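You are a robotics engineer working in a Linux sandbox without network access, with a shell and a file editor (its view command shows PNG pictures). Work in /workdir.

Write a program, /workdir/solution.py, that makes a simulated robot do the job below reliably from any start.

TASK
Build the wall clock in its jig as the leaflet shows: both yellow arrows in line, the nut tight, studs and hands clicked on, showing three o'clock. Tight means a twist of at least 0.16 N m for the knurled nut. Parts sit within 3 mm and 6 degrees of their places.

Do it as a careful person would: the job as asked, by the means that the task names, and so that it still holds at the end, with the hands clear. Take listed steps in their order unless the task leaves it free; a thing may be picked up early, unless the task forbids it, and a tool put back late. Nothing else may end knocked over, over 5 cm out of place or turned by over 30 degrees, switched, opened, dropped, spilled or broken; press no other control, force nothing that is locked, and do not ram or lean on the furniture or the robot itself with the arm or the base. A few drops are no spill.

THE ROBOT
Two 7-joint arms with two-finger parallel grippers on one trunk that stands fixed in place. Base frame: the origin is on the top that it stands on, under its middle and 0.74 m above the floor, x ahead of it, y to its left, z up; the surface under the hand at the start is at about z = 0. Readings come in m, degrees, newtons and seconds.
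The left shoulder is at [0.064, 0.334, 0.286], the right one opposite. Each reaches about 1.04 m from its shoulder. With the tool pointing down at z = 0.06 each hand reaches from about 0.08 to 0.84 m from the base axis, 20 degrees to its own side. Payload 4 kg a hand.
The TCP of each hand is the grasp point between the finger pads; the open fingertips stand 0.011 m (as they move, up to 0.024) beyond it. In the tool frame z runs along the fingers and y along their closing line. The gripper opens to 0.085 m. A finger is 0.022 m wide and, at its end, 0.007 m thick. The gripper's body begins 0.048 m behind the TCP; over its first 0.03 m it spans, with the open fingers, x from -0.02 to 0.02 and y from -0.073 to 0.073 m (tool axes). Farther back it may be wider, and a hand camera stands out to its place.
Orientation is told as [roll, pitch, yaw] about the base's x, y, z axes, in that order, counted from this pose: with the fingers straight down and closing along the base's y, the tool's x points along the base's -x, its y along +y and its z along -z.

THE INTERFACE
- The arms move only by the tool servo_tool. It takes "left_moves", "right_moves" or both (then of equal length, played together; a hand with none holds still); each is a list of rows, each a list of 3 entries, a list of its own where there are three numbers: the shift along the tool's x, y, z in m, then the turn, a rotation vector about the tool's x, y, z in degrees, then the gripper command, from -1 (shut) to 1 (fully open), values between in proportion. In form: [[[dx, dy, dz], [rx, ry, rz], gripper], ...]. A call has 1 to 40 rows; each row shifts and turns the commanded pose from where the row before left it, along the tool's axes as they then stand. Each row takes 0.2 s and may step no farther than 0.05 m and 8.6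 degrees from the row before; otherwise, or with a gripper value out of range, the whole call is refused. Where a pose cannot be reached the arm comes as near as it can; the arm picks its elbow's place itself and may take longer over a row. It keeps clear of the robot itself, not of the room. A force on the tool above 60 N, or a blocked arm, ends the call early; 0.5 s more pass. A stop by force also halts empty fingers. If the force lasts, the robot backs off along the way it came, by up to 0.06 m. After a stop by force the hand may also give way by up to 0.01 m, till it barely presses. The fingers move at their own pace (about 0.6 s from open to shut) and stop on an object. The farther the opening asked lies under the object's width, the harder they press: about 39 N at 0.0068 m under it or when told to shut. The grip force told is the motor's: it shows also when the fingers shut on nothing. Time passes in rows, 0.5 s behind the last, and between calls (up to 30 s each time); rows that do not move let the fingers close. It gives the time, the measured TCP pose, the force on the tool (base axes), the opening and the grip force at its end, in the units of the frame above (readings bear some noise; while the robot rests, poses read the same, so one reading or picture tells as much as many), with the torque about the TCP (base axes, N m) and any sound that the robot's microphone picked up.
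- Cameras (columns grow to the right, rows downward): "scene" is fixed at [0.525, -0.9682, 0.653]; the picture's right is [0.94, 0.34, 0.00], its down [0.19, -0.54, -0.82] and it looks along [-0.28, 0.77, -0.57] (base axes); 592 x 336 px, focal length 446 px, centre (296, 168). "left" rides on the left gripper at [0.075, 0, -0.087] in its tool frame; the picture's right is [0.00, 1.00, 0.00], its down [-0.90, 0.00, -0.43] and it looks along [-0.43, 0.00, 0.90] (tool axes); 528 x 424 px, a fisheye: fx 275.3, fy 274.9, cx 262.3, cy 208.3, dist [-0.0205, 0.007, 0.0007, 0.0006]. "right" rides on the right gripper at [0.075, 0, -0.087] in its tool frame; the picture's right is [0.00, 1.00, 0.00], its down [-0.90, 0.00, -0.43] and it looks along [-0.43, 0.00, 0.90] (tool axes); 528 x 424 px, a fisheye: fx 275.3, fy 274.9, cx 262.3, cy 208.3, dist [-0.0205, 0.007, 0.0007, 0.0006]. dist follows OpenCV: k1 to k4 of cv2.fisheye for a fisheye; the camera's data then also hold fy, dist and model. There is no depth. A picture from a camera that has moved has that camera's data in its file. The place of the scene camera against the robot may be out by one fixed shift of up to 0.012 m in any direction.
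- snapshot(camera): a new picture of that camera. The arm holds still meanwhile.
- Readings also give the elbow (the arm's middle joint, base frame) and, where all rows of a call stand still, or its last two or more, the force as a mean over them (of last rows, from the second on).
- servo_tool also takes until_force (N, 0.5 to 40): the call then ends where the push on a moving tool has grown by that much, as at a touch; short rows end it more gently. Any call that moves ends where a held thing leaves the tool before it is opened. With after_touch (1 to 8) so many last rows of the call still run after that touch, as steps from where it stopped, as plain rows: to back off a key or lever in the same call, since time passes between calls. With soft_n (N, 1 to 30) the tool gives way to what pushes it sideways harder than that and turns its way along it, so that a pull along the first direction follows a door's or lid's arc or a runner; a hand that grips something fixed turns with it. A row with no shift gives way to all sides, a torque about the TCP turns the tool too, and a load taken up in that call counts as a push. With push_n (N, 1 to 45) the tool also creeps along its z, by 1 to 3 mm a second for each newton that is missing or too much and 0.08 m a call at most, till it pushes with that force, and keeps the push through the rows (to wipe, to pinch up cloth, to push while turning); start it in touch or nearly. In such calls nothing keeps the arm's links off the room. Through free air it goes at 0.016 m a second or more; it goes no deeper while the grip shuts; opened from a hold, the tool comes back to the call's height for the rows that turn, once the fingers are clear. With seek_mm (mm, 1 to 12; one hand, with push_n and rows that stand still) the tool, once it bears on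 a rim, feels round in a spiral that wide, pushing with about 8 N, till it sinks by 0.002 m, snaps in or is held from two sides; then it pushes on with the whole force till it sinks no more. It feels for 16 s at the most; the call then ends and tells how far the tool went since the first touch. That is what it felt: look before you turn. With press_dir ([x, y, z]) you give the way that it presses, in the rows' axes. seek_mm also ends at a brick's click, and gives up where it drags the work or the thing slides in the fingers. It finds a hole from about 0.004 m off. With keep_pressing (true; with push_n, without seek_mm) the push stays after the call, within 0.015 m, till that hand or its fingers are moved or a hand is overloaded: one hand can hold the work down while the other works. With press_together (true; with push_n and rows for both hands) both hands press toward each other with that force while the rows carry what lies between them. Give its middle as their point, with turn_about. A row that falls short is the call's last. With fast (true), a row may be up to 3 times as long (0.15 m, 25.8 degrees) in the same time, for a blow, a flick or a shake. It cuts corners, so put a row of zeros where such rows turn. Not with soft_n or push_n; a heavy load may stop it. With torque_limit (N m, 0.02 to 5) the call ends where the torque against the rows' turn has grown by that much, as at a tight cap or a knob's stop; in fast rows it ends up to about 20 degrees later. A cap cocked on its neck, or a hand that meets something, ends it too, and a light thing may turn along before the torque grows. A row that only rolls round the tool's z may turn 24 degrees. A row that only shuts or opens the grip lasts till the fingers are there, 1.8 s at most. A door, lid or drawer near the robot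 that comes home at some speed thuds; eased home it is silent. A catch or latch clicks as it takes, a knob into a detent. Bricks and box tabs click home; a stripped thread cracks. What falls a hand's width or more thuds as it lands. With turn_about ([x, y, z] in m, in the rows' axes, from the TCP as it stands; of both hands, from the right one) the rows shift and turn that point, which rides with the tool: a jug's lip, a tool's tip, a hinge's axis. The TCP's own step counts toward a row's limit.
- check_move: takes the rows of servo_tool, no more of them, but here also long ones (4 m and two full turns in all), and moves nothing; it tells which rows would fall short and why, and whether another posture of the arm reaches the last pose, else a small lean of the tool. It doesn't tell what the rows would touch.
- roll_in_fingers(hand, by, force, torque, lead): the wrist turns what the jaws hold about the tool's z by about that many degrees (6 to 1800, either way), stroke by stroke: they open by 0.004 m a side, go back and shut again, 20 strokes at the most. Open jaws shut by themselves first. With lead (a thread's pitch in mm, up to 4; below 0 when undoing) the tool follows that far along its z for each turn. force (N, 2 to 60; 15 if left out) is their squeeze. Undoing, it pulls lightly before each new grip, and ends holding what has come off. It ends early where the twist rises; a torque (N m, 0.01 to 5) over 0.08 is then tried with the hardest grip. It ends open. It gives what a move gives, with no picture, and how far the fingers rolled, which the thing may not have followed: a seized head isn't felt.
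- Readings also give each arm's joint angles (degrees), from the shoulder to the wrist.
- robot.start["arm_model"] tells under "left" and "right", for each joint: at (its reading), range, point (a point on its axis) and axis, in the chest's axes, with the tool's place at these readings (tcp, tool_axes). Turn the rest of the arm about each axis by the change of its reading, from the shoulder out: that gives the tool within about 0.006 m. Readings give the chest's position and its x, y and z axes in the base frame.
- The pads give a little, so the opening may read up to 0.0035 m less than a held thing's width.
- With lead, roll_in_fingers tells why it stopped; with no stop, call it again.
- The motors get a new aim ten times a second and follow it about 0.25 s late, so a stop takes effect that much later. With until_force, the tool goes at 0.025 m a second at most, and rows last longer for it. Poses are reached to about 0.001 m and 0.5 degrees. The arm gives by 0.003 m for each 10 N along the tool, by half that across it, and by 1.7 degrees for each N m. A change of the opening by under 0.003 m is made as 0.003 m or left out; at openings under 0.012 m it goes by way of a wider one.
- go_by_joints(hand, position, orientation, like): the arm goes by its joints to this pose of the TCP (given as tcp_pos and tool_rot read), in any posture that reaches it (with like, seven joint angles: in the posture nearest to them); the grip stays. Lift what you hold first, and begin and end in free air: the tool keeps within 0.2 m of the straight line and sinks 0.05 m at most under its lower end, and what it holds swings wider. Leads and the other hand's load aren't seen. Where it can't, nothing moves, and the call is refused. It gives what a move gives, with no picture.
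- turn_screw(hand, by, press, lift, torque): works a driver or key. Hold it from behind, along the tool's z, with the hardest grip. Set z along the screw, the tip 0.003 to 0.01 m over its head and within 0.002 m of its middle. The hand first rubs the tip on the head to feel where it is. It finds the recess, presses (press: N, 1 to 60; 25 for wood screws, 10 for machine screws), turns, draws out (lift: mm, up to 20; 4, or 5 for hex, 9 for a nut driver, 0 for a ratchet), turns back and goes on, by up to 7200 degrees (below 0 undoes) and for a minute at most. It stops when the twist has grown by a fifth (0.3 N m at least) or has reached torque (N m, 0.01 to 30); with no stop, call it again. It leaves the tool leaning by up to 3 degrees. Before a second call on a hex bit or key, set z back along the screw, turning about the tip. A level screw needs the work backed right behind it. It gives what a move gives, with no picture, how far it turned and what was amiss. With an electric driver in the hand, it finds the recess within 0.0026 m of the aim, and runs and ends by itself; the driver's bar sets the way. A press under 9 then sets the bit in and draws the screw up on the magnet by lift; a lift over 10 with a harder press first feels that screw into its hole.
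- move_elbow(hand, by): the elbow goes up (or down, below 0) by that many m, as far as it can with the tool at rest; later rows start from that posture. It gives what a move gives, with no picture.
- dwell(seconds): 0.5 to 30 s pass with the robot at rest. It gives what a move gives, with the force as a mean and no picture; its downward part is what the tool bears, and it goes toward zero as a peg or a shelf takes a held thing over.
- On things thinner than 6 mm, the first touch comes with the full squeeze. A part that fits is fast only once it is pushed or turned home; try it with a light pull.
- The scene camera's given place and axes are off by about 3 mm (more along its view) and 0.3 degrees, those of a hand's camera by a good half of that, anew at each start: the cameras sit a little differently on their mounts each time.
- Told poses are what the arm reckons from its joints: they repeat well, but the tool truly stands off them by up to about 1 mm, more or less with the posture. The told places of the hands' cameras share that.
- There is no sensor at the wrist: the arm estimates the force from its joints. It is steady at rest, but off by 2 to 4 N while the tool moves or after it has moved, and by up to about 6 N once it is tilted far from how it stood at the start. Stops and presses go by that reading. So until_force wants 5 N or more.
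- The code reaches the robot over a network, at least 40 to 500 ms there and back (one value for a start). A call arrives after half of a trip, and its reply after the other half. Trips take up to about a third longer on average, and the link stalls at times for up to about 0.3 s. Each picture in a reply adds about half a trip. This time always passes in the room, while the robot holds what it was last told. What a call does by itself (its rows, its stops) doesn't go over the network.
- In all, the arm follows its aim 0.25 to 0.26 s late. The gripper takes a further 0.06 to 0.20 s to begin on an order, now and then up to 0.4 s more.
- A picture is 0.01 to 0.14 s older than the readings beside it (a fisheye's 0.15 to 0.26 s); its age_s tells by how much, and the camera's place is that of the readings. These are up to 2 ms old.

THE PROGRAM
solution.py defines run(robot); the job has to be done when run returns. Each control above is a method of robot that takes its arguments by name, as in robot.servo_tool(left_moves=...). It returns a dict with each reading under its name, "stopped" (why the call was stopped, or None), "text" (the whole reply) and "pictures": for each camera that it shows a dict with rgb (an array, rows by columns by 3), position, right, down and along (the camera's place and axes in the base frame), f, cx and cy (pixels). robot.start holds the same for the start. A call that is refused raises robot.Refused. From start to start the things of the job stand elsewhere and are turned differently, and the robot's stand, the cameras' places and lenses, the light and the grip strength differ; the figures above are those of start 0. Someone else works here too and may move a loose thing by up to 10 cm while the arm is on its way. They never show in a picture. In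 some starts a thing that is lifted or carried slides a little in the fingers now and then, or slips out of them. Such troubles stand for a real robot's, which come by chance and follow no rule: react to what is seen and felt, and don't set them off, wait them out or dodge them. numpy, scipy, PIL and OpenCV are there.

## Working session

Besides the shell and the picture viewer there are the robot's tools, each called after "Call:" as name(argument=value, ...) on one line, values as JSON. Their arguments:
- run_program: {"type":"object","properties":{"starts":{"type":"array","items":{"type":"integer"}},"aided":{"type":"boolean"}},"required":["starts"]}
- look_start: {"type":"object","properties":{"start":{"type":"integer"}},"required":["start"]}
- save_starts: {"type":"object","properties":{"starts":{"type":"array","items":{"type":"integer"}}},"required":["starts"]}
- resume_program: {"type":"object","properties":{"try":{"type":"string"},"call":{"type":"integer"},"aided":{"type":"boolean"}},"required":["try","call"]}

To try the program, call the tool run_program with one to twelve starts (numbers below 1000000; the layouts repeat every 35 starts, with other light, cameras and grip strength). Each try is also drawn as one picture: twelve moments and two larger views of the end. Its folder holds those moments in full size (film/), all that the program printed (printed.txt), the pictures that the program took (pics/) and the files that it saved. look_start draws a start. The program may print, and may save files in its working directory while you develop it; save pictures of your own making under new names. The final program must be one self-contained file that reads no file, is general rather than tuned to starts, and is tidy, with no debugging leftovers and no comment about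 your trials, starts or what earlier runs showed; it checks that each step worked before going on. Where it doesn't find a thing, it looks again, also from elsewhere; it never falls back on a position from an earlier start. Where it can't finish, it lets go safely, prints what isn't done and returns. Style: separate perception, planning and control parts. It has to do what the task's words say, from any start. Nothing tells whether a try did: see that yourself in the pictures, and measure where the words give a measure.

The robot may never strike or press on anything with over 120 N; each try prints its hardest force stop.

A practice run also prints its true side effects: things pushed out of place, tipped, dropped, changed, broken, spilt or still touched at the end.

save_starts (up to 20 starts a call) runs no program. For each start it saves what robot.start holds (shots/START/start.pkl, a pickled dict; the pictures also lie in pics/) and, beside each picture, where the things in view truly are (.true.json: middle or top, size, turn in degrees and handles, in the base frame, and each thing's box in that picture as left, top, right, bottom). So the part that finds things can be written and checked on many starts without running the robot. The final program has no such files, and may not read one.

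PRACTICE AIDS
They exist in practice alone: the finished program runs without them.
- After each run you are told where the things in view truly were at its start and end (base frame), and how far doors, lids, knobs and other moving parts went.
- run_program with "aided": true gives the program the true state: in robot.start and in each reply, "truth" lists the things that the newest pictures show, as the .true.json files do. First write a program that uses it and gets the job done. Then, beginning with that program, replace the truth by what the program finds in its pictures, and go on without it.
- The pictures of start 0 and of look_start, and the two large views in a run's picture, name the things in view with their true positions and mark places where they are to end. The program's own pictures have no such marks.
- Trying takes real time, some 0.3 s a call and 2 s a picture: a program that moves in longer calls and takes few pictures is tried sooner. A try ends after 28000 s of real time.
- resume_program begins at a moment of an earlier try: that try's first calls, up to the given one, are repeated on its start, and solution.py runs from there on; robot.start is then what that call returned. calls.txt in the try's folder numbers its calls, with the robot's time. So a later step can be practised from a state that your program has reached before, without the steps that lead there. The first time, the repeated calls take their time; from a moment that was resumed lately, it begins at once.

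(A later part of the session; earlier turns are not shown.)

```bash
cd /workdir && cat src/50_scene.py src/60_kinematics.py
```

```text
# ======================================================================================
# Perception: what is known of the scene
# ======================================================================================

class Part:
    """A part with its pose. Trust is how well pictures bore it out; it sinks as tries on it fail."""

    def __init__(self, kind, pose, trust=1.0, measured=True):
        self.kind, self.pose, self.trust, self.measured = kind, pose, trust, measured

    @property
    def body(self):
        return self.kind.shape, self.pose

    @property
    def middle(self):
        return self.pose.apply(self.kind.middle)

    def covers(self, point, eye):
        """Whether the part lies on the line of sight through a point."""
        beyond = point + unit(point - eye) * 0.03
        return self.kind.shape.hides(self.pose.local(eye), self.pose.local([beyond]), 2.2 * MM)[0]


class Scene:
    """The fixtures, the parts that lie about, and the parts that are built in."""

    def __init__(self):
        self.jig = None
        self.room = [(TABLE, Pose()), (UNSEEN, Pose()), *TRUNK]
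        self.fixtures = []
        self.loose = []
        self.built = []

    def furnish(self, jig, leaflet):
        self.jig = jig
        self.room = [(TABLE, Pose()), (LEAFLET_STAND, leaflet), (SURROUNDINGS, Pose(leaflet.p, jig.R)), *TRUNK]
        self.fixtures = [(JIG, jig)]

    def lying(self, kind):
        """The loose parts of a kind, the most trusted first."""
        return sorted((part for part in self.loose if part.kind is kind), key=lambda part: -part.trust)

    def wanted(self, kind):
        """How many parts of a kind are still to be built in."""
        return kind.count - sum(part.kind is kind for part in self.built)

    def missing(self, kind):
        """How many of the wanted parts of a kind haven't been found for sure."""
        return max(0, self.wanted(kind) - sum(part.trust > kind.least_score + 0.08 for part in self.lying(kind)))

    def supports(self):
        """What small parts may lie on or be hidden by."""
        return self.fixtures + [part.body for part in self.built + self.lying(DISC_KIND)]

    def screens(self):
        """What stands high enough to hide parts from above."""
        return self.room[1:] + [body for body in self.supports() if body[0] not in (TRAY, RACK)]

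    def bodies(self, but=None):
        return self.room + self.fixtures + [part.body for part in self.built + self.loose if part is not but]

    def ground(self, points):
        """The height of what lies under each point."""
        tops = [(shape.top_under(pose.local(points)), pose.p[2]) for shape, pose in self.supports()]
        return np.max([np.where(top > 0, top + level, 0.0) for top, level in tops], 0)

    def settled(self, kind, pose):
        """A measured pose, lowered or raised onto what the part nearly rests on."""
        feet = pose.apply(kind.feet)
        gap = (feet[:, 2] - self.ground(feet)).min()
        return pose.raised(-gap) if abs(gap) < 2.6 * MM else pose

    @property
    def base(self):
        """What the next parts are built onto: the movement, and later the disc."""
        return [part for part in self.built if part.kind in (MOVEMENT_KIND, DISC_KIND)][-1]

    def refit_clock(self, view, screens=()):
        """Follows the clock, which has some play in its jig, in a picture; tells whether that showed it."""
        base = self.base
        height = DISC_LEVEL if base.kind is DISC_KIND else POCKET_FLOOR
        guess = Pose.level([*base.pose.p[:2], height * MM], base.pose.yaw)
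        screens = [*screens, *(part.body for part in self.built if part is not base)]
        fit = max((fit_outline(base.kind.shape, guess, [view], (3, 3, 0.7), (0.1, 0.1, 3), screens=screens,
                               reaches=(reach, 0.6 * reach, 3, 2, 1.5, 1.5)) for reach in (4, 12)),
                  key=lambda fit: fit.score)
        if fit.score > 0.35:
            motion = fit.pose @ base.pose.inverse()
            for part in self.built:
                part.pose = motion @ part.pose
        return fit.score > 0.35

    def confirm(self, part, view):
        """Brings a loose part's pose up to date from one picture; tells whether it is still there."""
        look = CloseLook([view], self.supports())
        fit = max((look.judge(part.kind, fit_outline(
            part.kind.shape, part.pose, [view], (2, 2, 0.1), (0.1, 0.1, 8), reaches=(reach, 3, 2, 1.5, 1.5),
            screens=self.supports(), tint=part.kind.finish.tint).pose) for reach in (3, 7)), key=lambda fit: fit.score)
        part.measured = fit.score > max(0.8 * part.kind.least_score, 0.6 * part.trust)
        if part.measured:
            part.pose = fit.pose
        return part.measured

    def find_on_seat(self, kind, seat, view):
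        """The best fit for a part that sits on its seat or stands straight above it."""
        look = CloseLook([view], self.supports())
        play = 2.5 if kind is MOVEMENT_KIND else 0.4
        return max((look.judge(kind, fit_outline(
            kind.shape, seat.raised(height * MM), [view], (play, play, 1), (0.3, 0.3, 4), screens=self.supports(),
            reaches=(2 + 2 * play, 3, 2, 1.5, 1.5), tint=kind.finish.tint).pose)
            for height in range(0, 3 if kind is MOVEMENT_KIND else 24, 2)), key=lambda fit: fit.score)

    def take_stock(self, views, place, radius):
        """Brings the list of loose parts round a place into line with close pictures of it."""
        look, eye = CloseLook(views, self.supports()), views[0].camera.p
        plan = Plan(views[0], place, radius + 0.045, self.room[1:])

        def within(point, slack=0.0):
            return apart(point, place) < radius + slack and all(
                view.shows(point[None] + unit(view.camera.p - point) * 0.016, self.screens())[0] for view in views)

        def clash(part, others):
            return any(part.covers(other.middle, eye) or other.covers(part.middle, eye) for other in others)

        stale = [part for part in self.loose if part.kind is not DISC_KIND and within(part.middle)]
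        self.loose = [part for part in self.loose if part not in stale]
        taken = [part for part in self.loose + self.built if part.kind not in (DISC_KIND, MOVEMENT_KIND)]
        taken += self.lying(MOVEMENT_KIND)
        found = []
        for kind in filter(self.missing, SMALL_KINDS):
            fits = [look.judge(kind, look.refine(kind, part.pose)) for part in stale if part.kind is kind]
            for match in plan.matches(kind.shape, kind.middle, usual_rests(kind), kind.finish, kind.count + 2):
                middle = match.pose.apply(kind.middle)
                plain = [part for _, part in found if part.trust > 0.55 and part.kind.radius > 1.3 * kind.radius]
                if (match.score > 0.3 and within(middle, 0.008)
                        and not any(part.covers(middle, eye) for part in taken + plain)):
                    fits.append(look.recognise(kind, match.pose))
            found += [(look.merit(kind, fit), Part(kind, self.settled(kind, fit.pose), fit.score))
                      for fit in fits if fit.score > kind.least_score]
        for _, part in sorted(found, key=lambda entry: -entry[0]):
            if not clash(part, taken):
                taken.append(part)
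                self.loose.append(part)


def measure_load(view, load):
    """A held part's pose in the tool frame, as it shows between the fingers."""
    look = CloseLook([view], [])
    guess = view.tool @ load.pose
    middle = guess.apply(load.kind.middle)
    fits = [look.judge(load.kind, fit_outline(
        load.kind.shape, guess.turned(turn(view.tool.R[:, 1], tip), middle), [view], (2, 0.4, 0.3), (0.4, 1.5, 3),
        view.tool.R, (reach, 3, 2, 1.5, 1.5), tint=load.kind.finish.tint).pose) for reach in (3, 7) for tip in (0,)]
    best = max(fits, key=lambda fit: fit.score)
    return Fit(view.tool.inverse() @ best.pose, best.score)


class Survey:
    """Pictures from high up of the table round a place, and the spots in them that may hold a part."""

    SHARP = 1.75 * MM

    def __init__(self, scene, centre, radius):
        self.scene, self.centre, self.radius = scene, centre, radius
        self.views, self.aims, self.checked = [], [], []
        self._matches = functools.lru_cache(maxsize=None)(self._match)
        self._plans = functools.lru_cache(maxsize=None)(self._redraw)

    def next_aim(self):
        """Where to point the camera next; None once all has been seen."""
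        ticks = np.arange(-self.radius, self.radius, 0.03)
        cells = np.stack(np.meshgrid(self.centre[0] + ticks, self.centre[1] + ticks, [0.012]), -1).reshape(-1, 3)
        cells = cells[(apart(cells, self.centre) < self.radius) & (cells[:, 0] > -0.05)]
        for shape, pose in self.scene.room[1:] + self.scene.supports():
            for height in (0.006, 0.045):
                cells = cells[shape.distance(pose.local(cells + Z * height)) > 4 * MM]
        for aim in self.aims:
            cells = cells[apart(cells, aim) > 0.07]
        for view in self.views:
            near = np.linalg.norm(cells - view.camera.p, axis=1) < self.SHARP * view.focal[0]
            cells = cells[~(view.shows(cells, self.scene.screens()) & near)]
        if not len(cells):
            return None
        worth = np.exp(-(apart(cells, self.centre) / (0.6 * self.radius)) ** 2)
        gain = np.exp(-(apart(cells[:, None], cells) / 0.13) ** 2) @ worth
        self.aims.append(cells[gain.argmax()] * [1.0, 1.0, 0.0])
        return self.aims[-1]

    def _redraw(self, view):
        plans = [Plan(view, view.at_height(view.centre - [0, 60], 0.012), 0.33, self.scene.screens())]
        if self.scene.built:
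            top = self.scene.ground(self.scene.jig.apply([[0.04, 0.0, 0.075]]))[0]
            plans.append(Plan(view, self.scene.jig.p + Z * (top + 0.006), 0.1, self.scene.room[1:]))
        return plans

    def _match(self, view, kind):
        matches = [match for plan in self._plans(view)
                   for match in plan.matches(kind.shape, kind.middle, usual_rests(kind), kind.finish, 6 + kind.count)]
        if kind in STUD_KINDS:
            return matches
        look = CloseLook([view], [])
        return [Fit(match.pose, (match.score + look.judge(kind, look.refine(kind, match.pose)).score) / 2)
                for match in matches]

    def best_sighting(self, kind):
        """The most promising place for a part that hasn't had a close look yet, with its score."""
        known = [part for part in self.scene.loose + self.scene.built if part.kind in SMALL_KINDS]
        sightings = [(match.score, match.pose.apply(kind.middle), view)
                     for view in self.views for match in self._matches(view, kind)]
        for score, place, view in sorted(sightings, key=lambda sighting: -sighting[0]):
            if (apart(place, self.centre) < self.radius and all(apart(place, spot) > 0.025 for spot in self.checked)
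                    and not any(part.covers(place, view.camera.p) for part in known)):
                return score, place
        return 0.0, None


# ======================================================================================
# Planning: kinematics, clearance and routes
# ======================================================================================

JOINT_MARGIN = 3.0
CRUISE_HEIGHTS = (0.15, 0.25, 0.36)
SIGHT = np.array([-np.sin(np.radians(13.0)), 0.0, np.cos(np.radians(13.0))])


def tool_down(camera_side, lean=0.0):
    """The tool's axes with the fingers down, leaning toward the side on which the camera rides."""
    return turn(Z, camera_side + 180.0) @ DOWN @ turn(Y, lean)


def viewpoint(target, distance, axes):
    """The tool's pose from which its camera sees a target clear of the fingers."""
    return Pose(target - axes @ (MOUNT.p + distance * SIGHT), axes)


class Chain:
    """The joints of one arm (degrees), from the shoulder to the wrist."""

    def __init__(self, start, hand):
        model = start["arm_model"][hand]
        chest = Pose(start["chest position"], orthonormal(np.array(start["chest axes"], float).T))
        self.limits = np.array(model["range"], float)
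        self._anchor(chest @ Pose(model["tcp"], orthonormal(np.array(model["tool_axes"], float).T)),
                     chest.apply(model["point"]), unit(np.array(model["axis"], float) @ chest.R.T))
        self._anchor(*self.forward(-np.array(model["at"], float)))
        self.shoulder = np.r_[self.points[0, :2], self.points[1, 2]]
        self.upper, self.lower = np.diff(self.points[1::2, 2])
        self.wrist_to_tool = self.tool.p[2] - self.points[5, 2]
        self.senses = np.sign(self.axes.sum(1))

    def _anchor(self, tool, points, axes):
        self.tool, self.points, self.axes = tool, points, axes
        self.spin = np.cross(np.eye(3)[None], axes[:, None])
        self.spin_twice = self.spin @ self.spin

    def forward(self, joints):
        """The tool's pose, a point on each joint's axis, and these axes."""
        angles = np.radians(joints)[:, None, None]
        steps = np.eye(3) + np.sin(angles) * self.spin + (1 - np.cos(angles)) * self.spin_twice
        rotation, shift = np.eye(3), np.zeros(3)
        points, axes = np.empty((7, 3)), np.empty((7, 3))
        for i, step in enumerate(steps):
            points[i], axes[i] = rotation @ self.points[i] + shift, rotation @ self.axes[i]
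            rotation = rotation @ step
            shift = points[i] - rotation @ self.points[i]
        return Pose(shift, rotation) @ self.tool, points, axes

    def margin(self, joints):
        return float(np.minimum(joints - self.limits[:, 0], self.limits[:, 1] - joints).min())

    def track(self, joints, goal):
        """The joints that reach a near goal with the least motion, as the arm does it; else None."""
        for _ in range(12):
            tool, points, axes = self.forward(joints)
            swing = goal.R @ tool.R.T
            error = np.r_[goal.p - tool.p, 0.15 * (swing - swing.T)[(2, 0, 1), (1, 2, 0)]]
            if np.linalg.norm(error) < 0.3 * MM:
                return joints if self.margin(joints) >= JOINT_MARGIN else None
            jacobian = np.vstack([np.cross(axes, tool.p - points).T, 0.3 * axes.T])
            step = np.degrees(jacobian.T @ np.linalg.solve(jacobian @ jacobian.T + 1e-5 * np.eye(6), error))
            joints = joints + step * min(1.0, 15.0 / np.abs(step).max())
        return None

    def follow(self, joints, goals):
        """The postures along straight tool moves through the goals; None if the arm can't follow."""
        trail, here = [], self.forward(joints)[0]
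        for goal in goals:
            distance, angle = here.gap(goal)
            count = int(max(distance / 0.025, angle / 10.0)) + 1
            for share in np.arange(1, count + 1) / count:
                before, joints = joints, self.track(joints, here.toward(goal, share))
                if joints is None or np.abs(joints - before).max() > 25.0:
                    return None
                trail.append(joints)
            here = goal
        return trail

    def _rough_postures(self, goal, swivel):
        reach = goal.p - goal.axis * self.wrist_to_tool - self.shoulder
        cosine = (reach @ reach - self.upper ** 2 - self.lower ** 2) / (2 * self.upper * self.lower)
        if abs(cosine) >= 1.0:
            return
        elbow = np.degrees(np.arccos(cosine))
        folded = turn(Z, swivel) @ (self.upper * Z + self.lower * turn(Y, elbow) @ Z)
        ahead = reach[0] ** 2 + reach[1] ** 2 - folded[1] ** 2
        if ahead <= 0.0:
            return
        lean = np.degrees(np.arctan2(np.sqrt(ahead), reach[2]) - np.arctan2(folded[0], folded[2]))
        base = wrap(heading(reach) - heading([np.sqrt(ahead), folded[1]]))
        forearm = turn(Z, base) @ turn(Y, lean) @ turn(Z, swivel) @ turn(Y, elbow)
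        wrist = forearm.T @ goal.R @ self.tool.R.T
        bend = angle_between(wrist[:, 2], Z)
        for sense in (1.0, -1.0):
            roll = heading(sense * wrist[:, 2])
            spin = heading((turn(Y, -sense * bend) @ turn(Z, -roll) @ wrist)[:, 0])
            yield np.array([base, lean, swivel, elbow, roll, sense * bend, spin]) * self.senses

    def strain(self, joints):
        """How awkward a posture is: twisted limbs and joints near their stops."""
        room = np.minimum(joints - self.limits[:, 0], self.limits[:, 1] - joints)
        return float((joints[2] / 60) ** 2 + (joints[4] / 130) ** 2 + (np.maximum(0.0, 1 - room / 20) ** 2).sum() * 2)

    def effort(self, joints, posture):
        """What it costs to go from one posture into another."""
        return self.strain(posture) + float(np.abs(posture - joints).max()) / 150.0

    def postures(self, goal, swivels=(0, 25, -25, 50, -50, 75, -75)):
        """Postures that put the tool at the goal, the easiest first."""
        rough = [joints for swivel in swivels for joints in self._rough_postures(goal, swivel)
                 if self.margin(joints) > 0.0]
        for joints in sorted(rough, key=self.strain):
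            exact = self.track(joints, goal)
            if exact is not None:
                yield exact

    @staticmethod
    def tucked(base, spin):
        """A posture with the hand high and drawn in."""
        return np.array([base, -20.0, 0.0, 84.0, 0.0, 105.0, np.clip(spin, -160.0, 160.0)])

    def limbs(self, joints):
        """The tool's pose and points along the middle of the arm's links."""
        tool, points, _ = self.forward(joints)
        corners = np.array([points[1], points[3], points[5], tool.p - tool.axis * 0.19])
        shares = np.linspace(0.0, 1.0, 9)[1:, None, None]
        return tool, (corners[:-1] + (corners[1:] - corners[:-1]) * shares).reshape(-1, 3)

    def bodies(self, joints, radius=65):
        """The arm as an obstacle."""
        tool, points, _ = self.forward(joints)
        corners = [points[1], points[3], points[5], tool.p - tool.axis * 0.15]
        return [*(upright(pair, radius) for pair in zip(corners, corners[1:])), (hand_bulk(), tool)]


@functools.lru_cache(maxsize=None)
def hand_bulk():
    return Shape(finger_solids(FULL_OPENING, 42, 10) + palm_solids(FULL_OPENING, 15), spacing=500)


@functools.lru_cache(maxsize=None)
def _hand_probes(opening_mm, margin, closing):
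    opening = opening_mm * MM
    fingers = [solid.skin(3 if solid.high > 0 else 8) for solid in finger_solids(opening, closing, margin)]
    return np.vstack(fingers + [solid.skin(14) for solid in palm_solids(opening, margin + 3)])


def hand_probes(opening, margin, closing=0.0):
    """Points on the hand's surface (tool frame), grown by a margin, with the pads swept inward by closing (mm)."""
    return _hand_probes(round(opening / MM), margin, closing)


def touches(points, bodies, radius=0.0):
    """Whether any point comes within the radius of any body (shape, pose)."""
    middle = points.mean(0)
    spread = np.linalg.norm(points - middle, axis=1).max() + radius
    for shape, pose in bodies:
        centre = pose.local(middle)
        if (centre < shape.low - spread).any() or (centre > shape.high + spread).any():
            continue
        local = pose.local(points)
        near = local[((local > shape.low - radius) & (local < shape.high + radius)).all(1)]
        if len(near) and shape.distance(near).min() < radius:
            return True
    return False


class Mover:
    """An arm with its hand and load among obstacles."""

    LINK_RADIUS = 0.058
    TRAVEL_MARGIN = 0.008

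    def __init__(self, chain, bodies, probes):
        self.chain, self.bodies, self.probes = chain, bodies, probes
        self.column = upright([chain.shoulder - Z * 0.09, chain.shoulder + Z * 0.06], 75)

    def hand_fits(self, tool, margin=0.0, probes=None):
        return not touches(tool.apply(self.probes if probes is None else probes), [*self.bodies, self.column], margin)

    def links_fit(self, joints):
        return not touches(self.chain.limbs(joints)[1], self.bodies, self.LINK_RADIUS)

    def fits(self, joints):
        return self.links_fit(joints) and self.hand_fits(self.chain.forward(joints)[0], self.TRAVEL_MARGIN)

    def can_go_on(self, joints, onward):
        trail = self.chain.follow(joints, onward)
        return trail is not None and all(self.links_fit(posture) for posture in [joints, *trail[-1:]])

    def posture_for(self, goal, onward=()):
        """A free posture at the goal from which the tool can move on through further poses."""
        for joints in itertools.islice(self.chain.postures(goal), 6):
            if self.can_go_on(joints, onward):
                return joints
        return None

    def _sweep(self, joints, target):
        """The legs and postures of a move by joints, cut up so that the tool keeps near its line."""
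        count = int(np.abs(target - joints).max() / 5.0) + 2
        trail = list(np.linspace(joints, target, count + 1))
        places = np.array([self.chain.forward(posture)[0].p for posture in trail])
        stray = np.linalg.norm(places - np.linspace(places[0], places[-1], len(places)), axis=1).max()
        if stray < 0.15 and places[:, 2].min() > min(places[0, 2], places[-1, 2]) - 0.035:
            return [target], trail[1:]
        (first_legs, first), (last_legs, last) = (self._sweep(*ends) for ends in (
            (joints, trail[count // 2]), (trail[count // 2], target)))
        return first_legs + last_legs, first + last

    def _trace(self, joints, stops):
        """Checks a way through poses (straight moves) and postures (moves by joints)."""
        legs, trail = [], [joints]
        for stop in stops:
            if isinstance(stop, Pose):
                new_legs, part = [stop], self.chain.follow(trail[-1], [stop])
            else:
                new_legs, part = self._sweep(trail[-1], stop)
            if part is None:
                return None, None
            legs, trail = legs + new_legs, trail + part
        return legs, trail

    def is_free(self, trail):
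        """Whether a trail of postures is clear of everything, with room to spare away from its ends."""
        tools = [self.chain.forward(joints)[0] for joints in trail]
        for joints, tool in zip(trail[1:], tools[1:]):
            from_ends = min(np.linalg.norm(tool.p - end.p) for end in (tools[0], tools[-1]))
            if not (self.hand_fits(tool, min(self.TRAVEL_MARGIN, from_ends / 8)) and self.links_fit(joints)):
                return False
        return True

    def route(self, joints, posture, onward=(), exact=False):
        """Legs (poses for straight moves, postures for moves by joints) to a posture's pose, or None.

        Unless exact, the arm may arrive in another posture that serves as well.
        """
        here, goal = self.chain.forward(joints)[0], self.chain.forward(posture)[0]

        def above(pose, height):
            return pose.raised(max(0.0, height - pose.p[2]))

        def ways():
            for height in () if exact else (0.0, *CRUISE_HEIGHTS[:2]):
                yield [above(here, height), above(goal, height), goal]
            tucked = [self.chain.tucked(end[0], end[6]) for end in (joints, posture)]
            for via in ([], tucked[1:], tucked[:1], tucked):
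                for rise, fall in sorted(itertools.product((0.0, *CRUISE_HEIGHTS), repeat=2), key=sum):
                    climb = self.chain.follow(posture, [above(goal, fall)])
                    if climb is not None and all(height == 0.0 or height > end.p[2]
                                                 for height, end in ((rise, here), (fall, goal))):
                        yield [above(here, rise), *via, climb[-1], goal]

        for stops in ways():
            legs, trail = self._trace(joints, stops)
            if (trail and self.chain.strain(trail[-1]) < self.chain.strain(posture) + 0.5
                    and self.can_go_on(trail[-1], onward) and self.is_free(trail)):
                return legs
        return None
```

```bash
cd /workdir && cat src/65_grasps.py
```

```text
# ======================================================================================
# Planning: grasps and places
# ======================================================================================

STAND_OFF = 0.045
LIFT = 0.05
PAD_CLEARANCE = 0.8 * MM
MAX_LEAN, MAX_INCLINE = 63.0, 36.0
JIG_SHADOW = 0.12


class Grip:
    """A way to hold a part: closing lines, the width along them, and a patch for the pads to cover (mm)."""

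    def __init__(self, lines, width, patch, least_cover, squeeze=99.0, cost=0.0):
        self.lines, self.width, self.patch = lines, width * MM, np.array(patch) * MM
        self.least_cover, self.clench, self.cost = least_cover, max(0.0, width - squeeze) * MM, cost
        self.centre = self.patch.mean(0)


def along_axis(low, high):
    return np.linspace(low * Z, high * Z, 19)


def across_axis(radius, height):
    return [np.r_[spot, height] for share in (0.5, 1.0) for spot in circle(radius * share, sides=10)]


AROUND = [direction(angle) for angle in range(0, 360, 15)]
END_GRIP = Grip([Z, -Z], 15.5, across_axis(2.2, 1.25), 0.95, cost=1.0)
HUB_GRIPS = [Grip([direction(angle) for angle in (90, 270, 75, 105, 255, 285)], 14.0, along_axis(1, 7), 0.55),
             Grip([Z, -Z], 7.0, across_axis(6, 3.5), 0.3, cost=0.5)]
GRIPS = {MOVEMENT_KIND: [Grip(AROUND[::6], 55.6, along_axis(8, 16), 0.75, squeeze=18)],
         RUBBER_KIND: [Grip(AROUND, 26.0, along_axis(-1.7, 2), 0.2, squeeze=3)],
         STEEL_KIND: [Grip(AROUND, 22.8, along_axis(-1.3, 1.6), 0.15, squeeze=3)],
         NUT_KIND: [Grip(AROUND, 23.2, along_axis(1.5, 7), 0.6, squeeze=3)],
         GOLD_KIND: [Grip(AROUND, 17.6, along_axis(0, 9), 0.4), END_GRIP],
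         WHITE_KIND: [Grip(AROUND, 11.8, along_axis(0, 9), 0.4), END_GRIP],
         HOUR_KIND: HUB_GRIPS, MINUTE_KIND: HUB_GRIPS}


class Grasp:
    """The tool's pose in a part's frame, and the room (m) that each open pad leaves."""

    def __init__(self, grip, tool, spare):
        self.grip, self.tool, self.spare = grip, tool, spare
        self.opening = grip.width + 2 * spare
        self.probes = hand_probes(self.opening, 0.8, spare / MM)

    @property
    def slant(self):
        return angle_between(-self.tool.axis, Z)

    def pad_corners(self):
        """The corners of the open fingertips, in the part's frame."""
        return self.tool.apply([[x * PAD_HALF_WIDTH, side * (self.opening / 2 + y), fingertip(self.grip.width)]
                                for x in (-1, 1) for side in (-1, 1) for y in (0.0, 7.5 * MM)])


def backed(tool, distance):
    return tool.shifted(-tool.axis * distance)


def tidy_pose(kind, pose):
    """The same pose of a round part with its upper face as z and its y axis level."""
    if kind.two_sided and pose.tilt > 90:
        pose = pose @ Pose(2 * kind.middle, turn(X, 180))
    return Pose(pose.p, turn(Z, heading(pose.axis)) @ turn(Y, pose.tilt)) if kind.spins else pose


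class Seat:
    """A part's place in the clock: on the jig for the movement, else on the movement or the disc.

    The pads stay above floor (mm, in the part's frame), and the tool slants by no more than slant.
    """

    LIMITS = {MOVEMENT_KIND: (8.5, 5), RUBBER_KIND: (-4.5, 40), STEEL_KIND: (-4.5, 40), NUT_KIND: (1.0, 3),
              GOLD_KIND: (2.0, 15), WHITE_KIND: (2.0, 15), HOUR_KIND: (1.0, 15), MINUTE_KIND: (1.0, 15)}

    def __init__(self, scene, kind, offset, yaw=0.0, name=None):
        self.scene, self.kind, self.name = scene, kind, name or kind.name
        self.offset = Pose.level(np.array(offset) * MM, yaw)
        self.floor, self.slant = self.LIMITS[kind][0] * MM, self.LIMITS[kind][1]

    @property
    def pose(self):
        return (self.scene.jig if self.kind is MOVEMENT_KIND else self.scene.base.pose) @ self.offset

    @property
    def hover(self):
        """How high over the seat the held part is looked at."""
        if self.kind is MOVEMENT_KIND or self.kind in STUD_KINDS:
            return 0.035
        return (SHAFT_TOP + 15) * MM - self.pose.p[2]

    def lean(self, axes):
        """How far the tool leans here if it holds the part with these axes; None if it can't."""
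        slant = angle_between(-axes[:, 2], Z)
        return slant if slant <= self.slant else None

    def drop(self, grasp):
        """How far above the seat the part is let go, so that the pads stay clear."""
        return max(0.0, PAD_CLEARANCE - grasp.pad_corners()[:, 2].min())

    def tools(self, grasp):
        spins = range(0, 360, 20) if self.kind.spins else [0]
        return [[(self.pose @ Pose.level(np.zeros(3), spin) @ grasp.tool).raised(self.drop(grasp)) for spin in spins]]


class Rest:
    """Free spots on the table where a part may be left with a given tilt; with None, as it lies now."""

    hover = 0.035

    def __init__(self, scene, part, tilt):
        self.scene, self.part, self.tilt = scene, part, tilt
        self.now_up = part.pose.R[2]
        self.floor = part.kind.shape.low[2] + PAD_CLEARANCE if tilt == 0 else -1.0
        self.spots = self._free_spots()

    def _free_spots(self):
        scene, here = self.scene, self.part.middle * [1.0, 1.0, 0.0]
        standing = [pose.apply(shape.vertices()) for shape, pose in scene.fixtures + TRUNK]
        standing += [part.middle[None] for part in scene.loose if part.pose.p[2] < 0.02]
        table = cv2.convexHull(np.vstack(standing)[:, :2].astype(np.float32))
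        ticks = np.arange(-0.45, 0.45, 0.02)
        spots = np.stack(np.meshgrid(ticks, ticks, [0.0]), -1).reshape(-1, 3) + scene.jig.p
        spots = spots[[cv2.pointPolygonTest(table, tuple(spot[:2]), False) > 0 for spot in spots]]
        stays = self.tilt is not None and self.part.pose.tilt - self.tilt > 20 and self.part.middle[2] < 0.02
        spots = np.vstack([here, spots]) if stays else spots[apart(spots, here) > 0.04]
        room = self.part.kind.radius + 0.03
        for shape, pose in scene.bodies(but=self.part)[1:]:
            for height in (0.005, 0.055):
                spots = spots[shape.distance(pose.local(spots + Z * height)) > room]
        spots = spots[(apart(spots, scene.jig.p) > JIG_SHADOW + room) & (spots[:, 0] > 0.1)]
        chosen = []
        for spot in spots[np.argsort(apart(spots, here) + 0.5 * apart(spots, scene.jig.p))]:
            if len(chosen) < 8 and all(apart(spot, other) > 0.06 for other in chosen):
                chosen.append(spot)
        return chosen

    def _up(self, axes):
        """The direction in the part's frame that is to point up."""
        if self.tilt is None:
            return self.now_up
        return turn(np.cross(Z, -axes[:, 2]) + 1e-9 * X, self.tilt) @ Z

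    def lean(self, axes):
        up = self._up(axes)
        lean = angle_between(up, -axes[:, 2])
        return lean if lean <= MAX_LEAN and abs(angle_between(up, axes[:, 1]) - 90) <= MAX_INCLINE else None

    def tools(self, grasp):
        kind, up = self.part.kind, self._up(grasp.tool.R)
        lowest = min((kind.shape.vertices() @ up).min(), (grasp.pad_corners() @ up).min() - 0.5 * MM)
        pose = Pose(np.zeros(3), shortest_turn(up, Z))
        pose = pose.shifted(-pose.apply(kind.middle) * [1.0, 1.0, 0.0] - Z * lowest)
        return [[Pose.level(spot, spin) @ pose @ grasp.tool for spin in range(0, 360, 20)] for spot in self.spots]


def ways_to_rest(scene, part):
    """How a part can be brought nearer to standing free and upright, the best way first."""
    tilts = [0, 90] if part.kind in STUD_KINDS else [0, 55, 90]
    return (Rest(scene, part, tilt) for tilt in [*(t for t in tilts if t == 0 or t < part.pose.tilt - 20), None])


class Transfer:
    """Which arm takes a part with which grasp, from which posture, and to what goal."""

    def __init__(self, part, grasp, goal, arm, posture, cost):
        self.part, self.grasp, self.goal, self.arm, self.posture, self.cost = part, grasp, goal, arm, posture, cost


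class GraspPlanner:
    """Chooses how a part is taken, so that it can be put where it is to go."""

    SIDES, DEPTHS = np.meshgrid(np.arange(-12, 12.1, 0.5) * MM, np.arange(-3, 8.1, 0.25) * MM)

    def __init__(self, crew):
        self.crew, self.scene = crew, crew.scene

    @staticmethod
    def _tool_axes(pose, line):
        """The ways (in the part's frame) in which the tool may stand with its pads closing along a line."""
        up = pose.R[2]
        if abs(angle_between(up, line) - 90) > MAX_INCLINE:
            return []
        down = unit(line * (line @ up) - up)
        approaches = [turn(line, lean) @ down for lean in (0, 12, -12, 28, -28, 45, -45, 60, -60)]
        if abs(line[2]) < 0.01 and pose.tilt < 55:
            approaches = [-Z, *(approach for approach in approaches if angle_between(approach, -Z) > 6)]
        return [np.array([np.cross(line, approach), line, approach]).T for approach in approaches]

    def _place_pads(self, pose, grip, axes, floor, spare):
        """The tool's pose that covers most of a patch with the fingertips above both floors, and that cover."""
        sides, depths = self.SIDES.ravel(), self.DEPTHS.ravel()
        patch = (grip.patch - grip.centre) @ axes
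        cover = ((np.abs(patch[:, :1] - sides) < PAD_HALF_WIDTH - 0.8 * MM) & (patch[:, 2:] < depths)).mean(0)
        tips = grip.centre + np.outer(sides, axes[:, 0]) + np.outer(depths, axes[:, 2])
        half_span = grip.width / 2 + spare + 7.5 * MM
        ground = self.scene.ground(pose.apply(grip.centre + np.outer([-1, 1], axes[:, 1]) * (half_span - 6 * MM))).max()

        def lowest(up):
            return tips @ up - abs(axes[:, 0] @ up) * PAD_HALF_WIDTH - abs(axes[:, 1] @ up) * half_span

        clear = (lowest(Z) >= floor - 1e-6) & (lowest(pose.R[2]) + pose.p[2] >= ground + PAD_CLEARANCE - 1e-6)
        best = np.argmax(np.where(clear, cover - 4 * np.abs(sides) - 3 * depths, -1.0))
        return Pose(tips[best] - axes[:, 2] * fingertip(grip.width), axes), cover[best] * clear[best]

    def _grasps(self, part, goal, spare):
        """Grasps that suit a part and its goal, each with how awkward it is."""
        up = part.pose.R[2]
        for grip in GRIPS[part.kind]:
            for axes in (axes for line in grip.lines for axes in self._tool_axes(part.pose, line)):
                lean = goal.lean(axes)
                if lean is None:
                    continue
                tool, cover = self._place_pads(part.pose, grip, axes, goal.floor, spare)
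                if cover >= grip.least_cover:
                    sight = angle_between(axes @ MOUNT.axis, -up)
                    angles = np.array([angle_between(axes[:, 2], -up) / 55, lean / (25 if isinstance(goal, Seat) else 55),
                                       (angle_between(axes[:, 1], up) - 90) / 20, max(0.0, sight - 45) / 30])
                    yield grip.cost + angles @ angles + 2 * (1 - cover), Grasp(grip, tool, spare)

    def landing(self, mover, goal, grasp, joints):
        """The easiest way from a posture to a goal: the cost, the posture above it and the tool's pose; or None."""
        start = mover.chain.forward(joints)[0]
        for rank, tools in enumerate(goal.tools(grasp)):
            options = []
            for tool in sorted(tools, key=lambda tool: start.gap(tool)[1]):
                above = tool.raised(goal.hover)
                if len(options) < 3 and all(mover.hand_fits(pose, 0.0, grasp.probes)
                                            for pose in (tool, backed(tool, 0.02).raised(0.015), above)):
                    posture = mover.posture_for(above, [tool])
                    if posture is not None:
                        options.append((mover.chain.effort(joints, posture) + 0.05 * rank, posture, tool))
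            if options:
                return min(options, key=lambda option: option[0])
        return None

    def _best(self, part, goal, arms):
        movers = {arm: self.crew.planner(arm, but=part) for arm in arms}
        options = [(cost + toll, grasp) for spare, toll in ((6 * MM, 0.0), (3.5 * MM, 0.6), (2 * MM, 1.6))
                   for cost, grasp in self._grasps(part, goal, spare)]
        best = None
        for arm, mover in movers.items():
            tried = 0
            for cost, grasp in sorted(options, key=lambda o: o[0] + arm.pose.gap(part.pose @ o[1].tool)[1] / 600):
                if tried == 8 or (best and cost + self.crew.toll(arm) + 0.15 > best.cost):
                    continue
                tool = part.pose @ grasp.tool
                way = [*(backed(tool, back * MM) for back in (0, 1.5, 8, 18, 30, 45)), tool.raised(0.02), tool.raised(LIFT)]
                if not all(mover.hand_fits(pose, 0.0, grasp.probes) for pose in way):
                    continue
                posture = mover.posture_for(backed(tool, STAND_OFF), [tool, tool.raised(LIFT)])
                if posture is None or not mover.links_fit(mover.chain.follow(posture, [tool])[-1]):
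                    continue
                tried += 1
                landing = self.landing(mover, goal, grasp, posture)
                if landing and (not best or cost + self.crew.effort(arm, posture) + landing[0] < best.cost):
                    best = Transfer(part, grasp, goal, arm, posture, cost + self.crew.effort(arm, posture) + landing[0])
        return best

    def transfer(self, part, goals, arms=None):
        """The easiest transfer to the first goal that allows one; None if none does."""
        part.pose = tidy_pose(part.kind, part.pose)
        return next(filter(None, (self._best(part, goal, arms or self.crew.arms()) for goal in goals)), None)


class Straddle:
    """Two half open hands that straddle the disc's rim from opposite sides; the leader's camera rides inward."""

    OPENING = 0.06
    TOUCH = np.sqrt((DISC_RADIUS * MM) ** 2 - (OPENING / 2) ** 2) + PAD_HALF_WIDTH
    WIDE, BESIDE, TIGHT, HIGH = 0.03, 0.008, -0.007, 0.06
    CARRY = 0.105

    def __init__(self, leader, follower, side):
        self.arms, self.side = (leader, follower), side
        self.postures, self.turn, self.cost = None, 0.0, 0.0

    def tools(self, disc, gap):
        """Both tools' poses at a gap from the rim."""
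        axes, height = tool_down(self.side + 180), Z * (1 * MM + fingertip(self.OPENING))
        return [disc @ Pose(sense * direction(self.side) * (self.TOUCH + gap) + height, axes) for sense in (1, -1)]

    def check(self, crew, disc, target):
        """Whether both arms can take the disc and carry it to the target; notes their first postures."""
        def at(pose, height):
            return pose.raised(height - pose.p[2])

        stops = [(disc.pose.raised(self.HIGH), self.WIDE), (disc.pose, self.BESIDE), (at(disc.pose, self.CARRY), 0.0),
                 (at(target, self.CARRY), 0.0), (target.raised(-0.002), self.TIGHT), (target, self.BESIDE)]
        paths = list(zip(*(self.tools(pose, gap) for pose, gap in stops)))
        bodies = [body for body in crew.scene.bodies(but=disc)]
        movers = [Mover(arm.chain, bodies, hand_probes(self.OPENING, 1.5)) for arm in self.arms]
        if not all(mover.hand_fits(tool) for mover, path in zip(movers, paths) for tool in path):
            return False
        self.postures = [mover.posture_for(path[0], path[1:]) for mover, path in zip(movers, paths)]
        if any(posture is None for posture in self.postures):
            return False
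        ends = [arm.chain.follow(posture, path[1:])[-1] for arm, posture, path in zip(self.arms, self.postures, paths)]
        self.cost = sum(arm.chain.strain(joints) for pair in (self.postures, ends) for arm, joints in zip(self.arms, pair))
        return not any(touches(self.arms[0].chain.limbs(first)[1], self.arms[1].chain.bodies(second)[:3], 0.075)
                       for first, second in (self.postures, ends))


def plan_straddle(crew, disc, target):
    """The easiest way to carry the disc to its target, turning it as far toward the target's yaw as can be."""
    swing = wrap(target.yaw - disc.pose.yaw)
    for most in (90, 60, 30, 0):
        goal = Pose.level(target.p, disc.pose.yaw + np.clip(swing, -most, most))
        options = [Straddle(*arms, side) for arms in (crew.arms(), crew.arms()[::-1]) for side in range(0, 360, 10)]
        options = [option for option in options if option.check(crew, disc, goal)]
        if options:
            return min(options, key=lambda option: option.cost), goal
    return None, None
```

```bash
cd /workdir && cat src/70_control.py src/80_crew.py; cat exp/rec.py; cat tools/build.py
```

```text
# ======================================================================================
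# Control
# ======================================================================================

class Setback(Exception):
    """A step didn't work out and may be tried again."""


class Rig:
    """The link to the robot, with its newest readings."""

    def __init__(self, robot):
        self.robot, self.readings = robot, dict(robot.start)

    def call(self, control, **arguments):
        try:
            reply = getattr(self.robot, control)(**arguments)
        except self.robot.Refused as refusal:
            raise Setback(f"{control} was refused: {refusal}") from None
        self.readings.update(reply)
        return reply


class Arm:
    """One arm with its gripper and camera."""

    MAX_ROWS = 40
    TOUCH = 6.0

    def __init__(self, rig, hand):
        self.rig, self.hand = rig, hand
        self.chain = Chain(rig.readings, hand)
        self.grip = FULL_OPENING
        self.load = None
        picture = View(rig.readings["pictures"][hand])
        self.mount = self.pose.inverse() @ picture.camera

    def _reading(self, name):
        return np.array(self.rig.readings[f"{self.hand}_{name}"], float)

    @property
    def pose(self):
        angles = Rotation.from_euler("xyz", self._reading("tool_rot"), degrees=True)
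        return Pose(self._reading("tcp_pos"), angles.as_matrix() @ DOWN)

    @property
    def joints(self):
        return self._reading("joint angles")

    @property
    def opening(self):
        return float(self._reading("width"))

    @property
    def force(self):
        return self._reading("wrist_force")

    def look(self):
        """A picture, taken once the arm has come to rest."""
        self.rig.call("dwell", seconds=0.5)
        picture = self.rig.call("snapshot", camera=self.hand)["pictures"][self.hand]
        return View(picture, self.pose @ self.mount, self.pose, self.opening)

    def still(self, count=1):
        return [[[0.0] * 3, [0.0] * 3, float(np.clip(2 * self.grip / FULL_OPENING - 1, -1, 1))]] * count

    def rows(self, start, goal, count):
        """Rows for a straight move in so many equal steps."""
        swing = turn_vector(start.R.T @ goal.R) / count
        return [[(start.toward(goal, i / count).R.T @ (goal.p - start.p) / count).tolist(), swing.tolist(),
                 self.still()[0][2]] for i in range(count)]

    def rows_through(self, goals, step):
        rows, here = [], self.pose
        for goal in goals:
            distance, angle = here.gap(goal)
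            if distance > 0.05 * MM or angle > 0.05:
                rows += self.still(1 if rows else 0) + self.rows(here, goal, int(max(distance / step, angle / 8.0)) + 1)
                here = goal
        return rows

    def play(self, rows, **options):
        """Sends rows; tells why the arm was stopped, if it was."""
        for first in range(0, len(rows), self.MAX_ROWS):
            moves = {f"{self.hand}_moves": rows[first:first + self.MAX_ROWS]}
            stopped = self.rig.call("servo_tool", **moves, **options)["stopped"]
            if stopped:
                return stopped
        return None

    def glide(self, *goals, step=0.035):
        """Moves straight through free air."""
        stopped = self.play(self.rows_through(goals, step))
        if stopped or self.pose.gap(goals[-1])[0] > 5 * MM:
            raise Setback(f"the {self.hand} arm didn't get through: {stopped or 'out of reach'}")

    def feel(self, goal, force=TOUCH, step=0.003):
        """Moves slowly toward a goal; tells whether the tool met something on the way."""
        return self.play(self.rows_through([goal], step), until_force=force) is not None

    def swing(self, joints):
        """Goes to a posture by the joints."""
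        goal = self.chain.forward(joints)[0]
        angles = Rotation.from_matrix(goal.R @ DOWN).as_euler("xyz", degrees=True)
        stopped = self.rig.call("go_by_joints", hand=self.hand, position=goal.p.tolist(),
                                orientation=angles.tolist(), like=joints.tolist())["stopped"]
        if stopped:
            raise Setback(f"the {self.hand} arm didn't get through: {stopped}")

    def follow(self, legs):
        """Goes along a route of poses and postures."""
        for straight, group in itertools.groupby(legs, lambda leg: isinstance(leg, Pose)):
            if not straight:
                for joints in group:
                    self.swing(joints)
                continue
            goals = list(group)
            if any(self.pose.gap(goal)[0] > 2.5 * MM or self.pose.gap(goal)[1] > 1.5 for goal in goals):
                self.glide(*goals)

    def set_grip(self, opening):
        self.grip = opening
        self.play(self.still())


# ======================================================================================
# Control: two arms in one scene
# ======================================================================================

class Crew:
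    """Both arms: one works while the other is parked."""

    def __init__(self, rig, scene):
        self.rig, self.scene = rig, scene
        self.left, self.right = Arm(rig, "left"), Arm(rig, "right")
        self.active = min((self.left, self.right), key=lambda arm: abs(arm.pose.p[1]))
        self.parked = set()

    def other(self, arm):
        return self.left if arm is self.right else self.right

    def arms(self):
        return [self.active, self.other(self.active)]

    def mover(self, arm, other_joints=None, opening=None, but=None):
        """An arm among all obstacles, the other arm included."""
        other = self.other(arm)
        other_joints = other.joints if other_joints is None else other_joints
        probes = hand_probes(arm.opening if opening is None else opening, 1.5)
        if arm.load is not None:
            probes = np.vstack([probes, arm.load.pose.apply(arm.load.kind.shape.vertices())])
        return Mover(arm.chain, self.scene.bodies(but) + other.chain.bodies(other_joints), probes)

    def parking(self, arm):
        """The posture that takes an arm farthest out of the other's way."""
        if arm in self.parked or self.scene.jig is None:
            return arm.joints
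        mover = Mover(arm.chain, self.scene.room, hand_probes(FULL_OPENING, 10))
        postures = [arm.chain.tucked(base, arm.joints[6]) for base in (-90, -70, -45, -20, 0)]
        return next(filter(mover.fits, postures), postures[-1])

    def planner(self, arm, **options):
        """An arm as it can move once the other is parked."""
        return self.mover(arm, self.parking(self.other(arm)), **options)

    def _travel(self, arm, posture, onward=(), exact=False):
        legs = self.mover(arm).route(arm.joints, posture, onward, exact)
        if legs is None:
            raise Setback(f"there is no free way for the {arm.hand} arm")
        self.parked.discard(arm)
        arm.follow(legs)

    def park(self, arm):
        if arm not in self.parked and self.scene.jig is not None:
            self._travel(arm, self.parking(arm), exact=True)
            self.parked.add(arm)

    def go(self, arm, posture, onward=(), alone=True):
        """Takes an arm to a posture's pose, ready to go on through further poses."""
        if alone:
            self.park(self.other(arm))
        self.active = arm
        self._travel(arm, posture, onward)

    def toll(self, arm):
        """What it costs to change over to an arm."""
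        return 0.0 if arm is self.active else 0.6

    def effort(self, arm, posture):
        return arm.chain.effort(arm.joints, posture) + self.toll(arm)

    def easiest(self, moves, arms=None, clearance=0.008, enough=5):
        """Of the first moves (lists of poses) that an arm can make: the easiest, as arm, posture and move."""
        options = []
        for arm in arms or self.arms():
            mover = self.planner(arm)
            free = (move for move in moves(arm) if all(mover.hand_fits(pose, clearance) for pose in move))
            posed = ((mover.posture_for(move[0], move[1:]), move) for move in free)
            possible = ((self.effort(arm, posture), arm, posture, move) for posture, move in posed
                        if posture is not None)
            options += itertools.islice(possible, enough)
            if options and min(option[0] for option in options) < 0.9:
                break
        if not options:
            raise Setback("no arm gets there")
        return min(options, key=lambda option: option[0])[1:]

    def look_at(self, target, distances, baseline=0.0, arms=None, spin=0.0):
        """One picture of a place, or two from points a baseline apart."""
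        screens = self.scene.screens()

        def in_sight(tool):
            eye = tool.apply(MOUNT.p)
            return not any(shape.hides(pose.local(eye), pose.local([target + Z * 0.004]))[0]
                           for shape, pose in screens if shape.distance(pose.local(target + Z * 0.004)) > 0)

        def moves(arm):
            for lean, distance, swing in itertools.product((0, 20, -15, 35), distances, (0, 45, -45, 90, -90, 135,
                                                                                         -135, 180)):
                tool = viewpoint(target, distance, tool_down(arm.pose.yaw + spin + swing, lean))
                stops = [tool.shifted(side * tool.R[:, 1] * baseline / 2) for side in ((-1, 1) if baseline else (0,))]
                if all(map(in_sight, stops)):
                    yield sorted(stops, key=lambda stop: np.linalg.norm(stop.p - arm.pose.p))

        arm, posture, stops = self.easiest(moves, arms)
        self.go(arm, posture, stops[1:])
        views = [self.look(arm)]
        for stop in stops[1:]:
            arm.glide(stop)
            views.append(self.look(arm))
        return views

    def look(self, arm):
        """A picture from where an arm stands, in which both arms count as screens."""
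        view = arm.look()
        view.screens += [link for each in self.arms() for link in each.chain.bodies(each.joints, 50)[:2]]
        return view

    def calibrate(self, arm):
        """Finds where the camera truly sits on the hand by turning it over the jig."""
        over = Pose(self.scene.jig.p + Z * 0.135, tool_down(heading(self.scene.jig.p - arm.chain.shoulder)))
        mover = self.planner(arm)
        spins = np.array([110.0, 0.0, -110.0]) * (1 if arm.joints[6] > 0 else -1)
        for posture in arm.chain.postures(over):
            postures = [np.r_[posture[:6], spin] for spin in spins]
            if all(map(mover.fits, postures)):
                break
        else:
            raise Setback(f"the {arm.hand} hand doesn't fit over the jig")
        self.park(self.other(arm))
        self.active = arm
        self._travel(arm, postures[0], exact=True)
        views = [arm.look()]
        for posture in postures[1:]:
            arm.swing(posture)
            views.append(arm.look())
        arm.mount, jig = fit_mount(views, JIG, self.scene.jig)
        return jig
import pickle, time, os, traceback
np.set_printoptions(suppress=True, linewidth=200, precision=2)
LOG = open('log.txt', 'w')
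def say(*a):
    print(*a, file=LOG); LOG.flush()
class Rec:
    def __init__(s, robot):
        s.r = robot; s.Refused = robot.Refused; s.n = 0; s.start = dict(robot.start); s.truth = {}; s.last_truth = None
    def __getattr__(s, name):
        def f(**kw):
            try: rep = getattr(s.r, name)(**kw)
            except s.r.Refused as e: say('  REFUSED', name, e); raise
            s.n += 1
            if name == 'snapshot': s.last_truth = rep.get('truth')
            hands = [h for h in ('left', 'right') if h + '_moves' in kw or kw.get('hand') == h]
            opt = {k: v for k, v in kw.items() if 'moves' not in k and k not in ('position', 'orientation', 'like', 'hand')}
            say(f"  #{s.n} {name} {opt} t={rep.get('time_s')}", *[f"{h[0]} n={len(kw.get(h+'_moves',[]))} p={np.array(rep[h+'_tcp_pos'])*1000} r={rep[h+'_tool_rot']} F={rep[h+'_wrist_force']} w={rep[h+'_width']} q={np.round(rep[h+'_joint angles']).astype(int)}" for h in hands], rep['stopped'] or '')
            extra = [l for l in rep['text'].split('\n') if not l.startswith(('left_', 'right_', 'time_s', 'chest', 'truth')) and 'joints allow' not in l]
            if name != 'snapshot' and extra: say('     TEXT', ' | '.join(extra)[:500])
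            return rep
        return f
_look = Arm.look
def look(self):
    v = _look(self); rec = self.rig.robot; pic = dict(self.rig.readings['pictures'][self.hand])
    pic['png'] = cv2.imencode('.png', np.asarray(pic.pop('rgb'), np.uint8))[1]
    v.name = f'v{rec.n:04d}'
    pickle.dump(dict(pic=pic, tool=(v.tool.p, v.tool.R), cam=(v.camera.p, v.camera.R), opening=v.opening, truth=rec.last_truth, hand=self.hand), open(v.name + '.pkl', 'wb'))
    return v
Arm.look = look
"""build.py [exp files...]: concatenates src (and experiment files) into solution.py"""
import sys, glob
files=sorted(glob.glob('/workdir/src/[0-9]*.py'))
out=''.join(open(f).read() for f in files)
for f in sys.argv[1:]: out+='\n\n'+open(f).read()
open('/workdir/solution.py','w').write(out)
compile(out,'solution.py','exec'); print(len(out.splitlines()),'lines')
```

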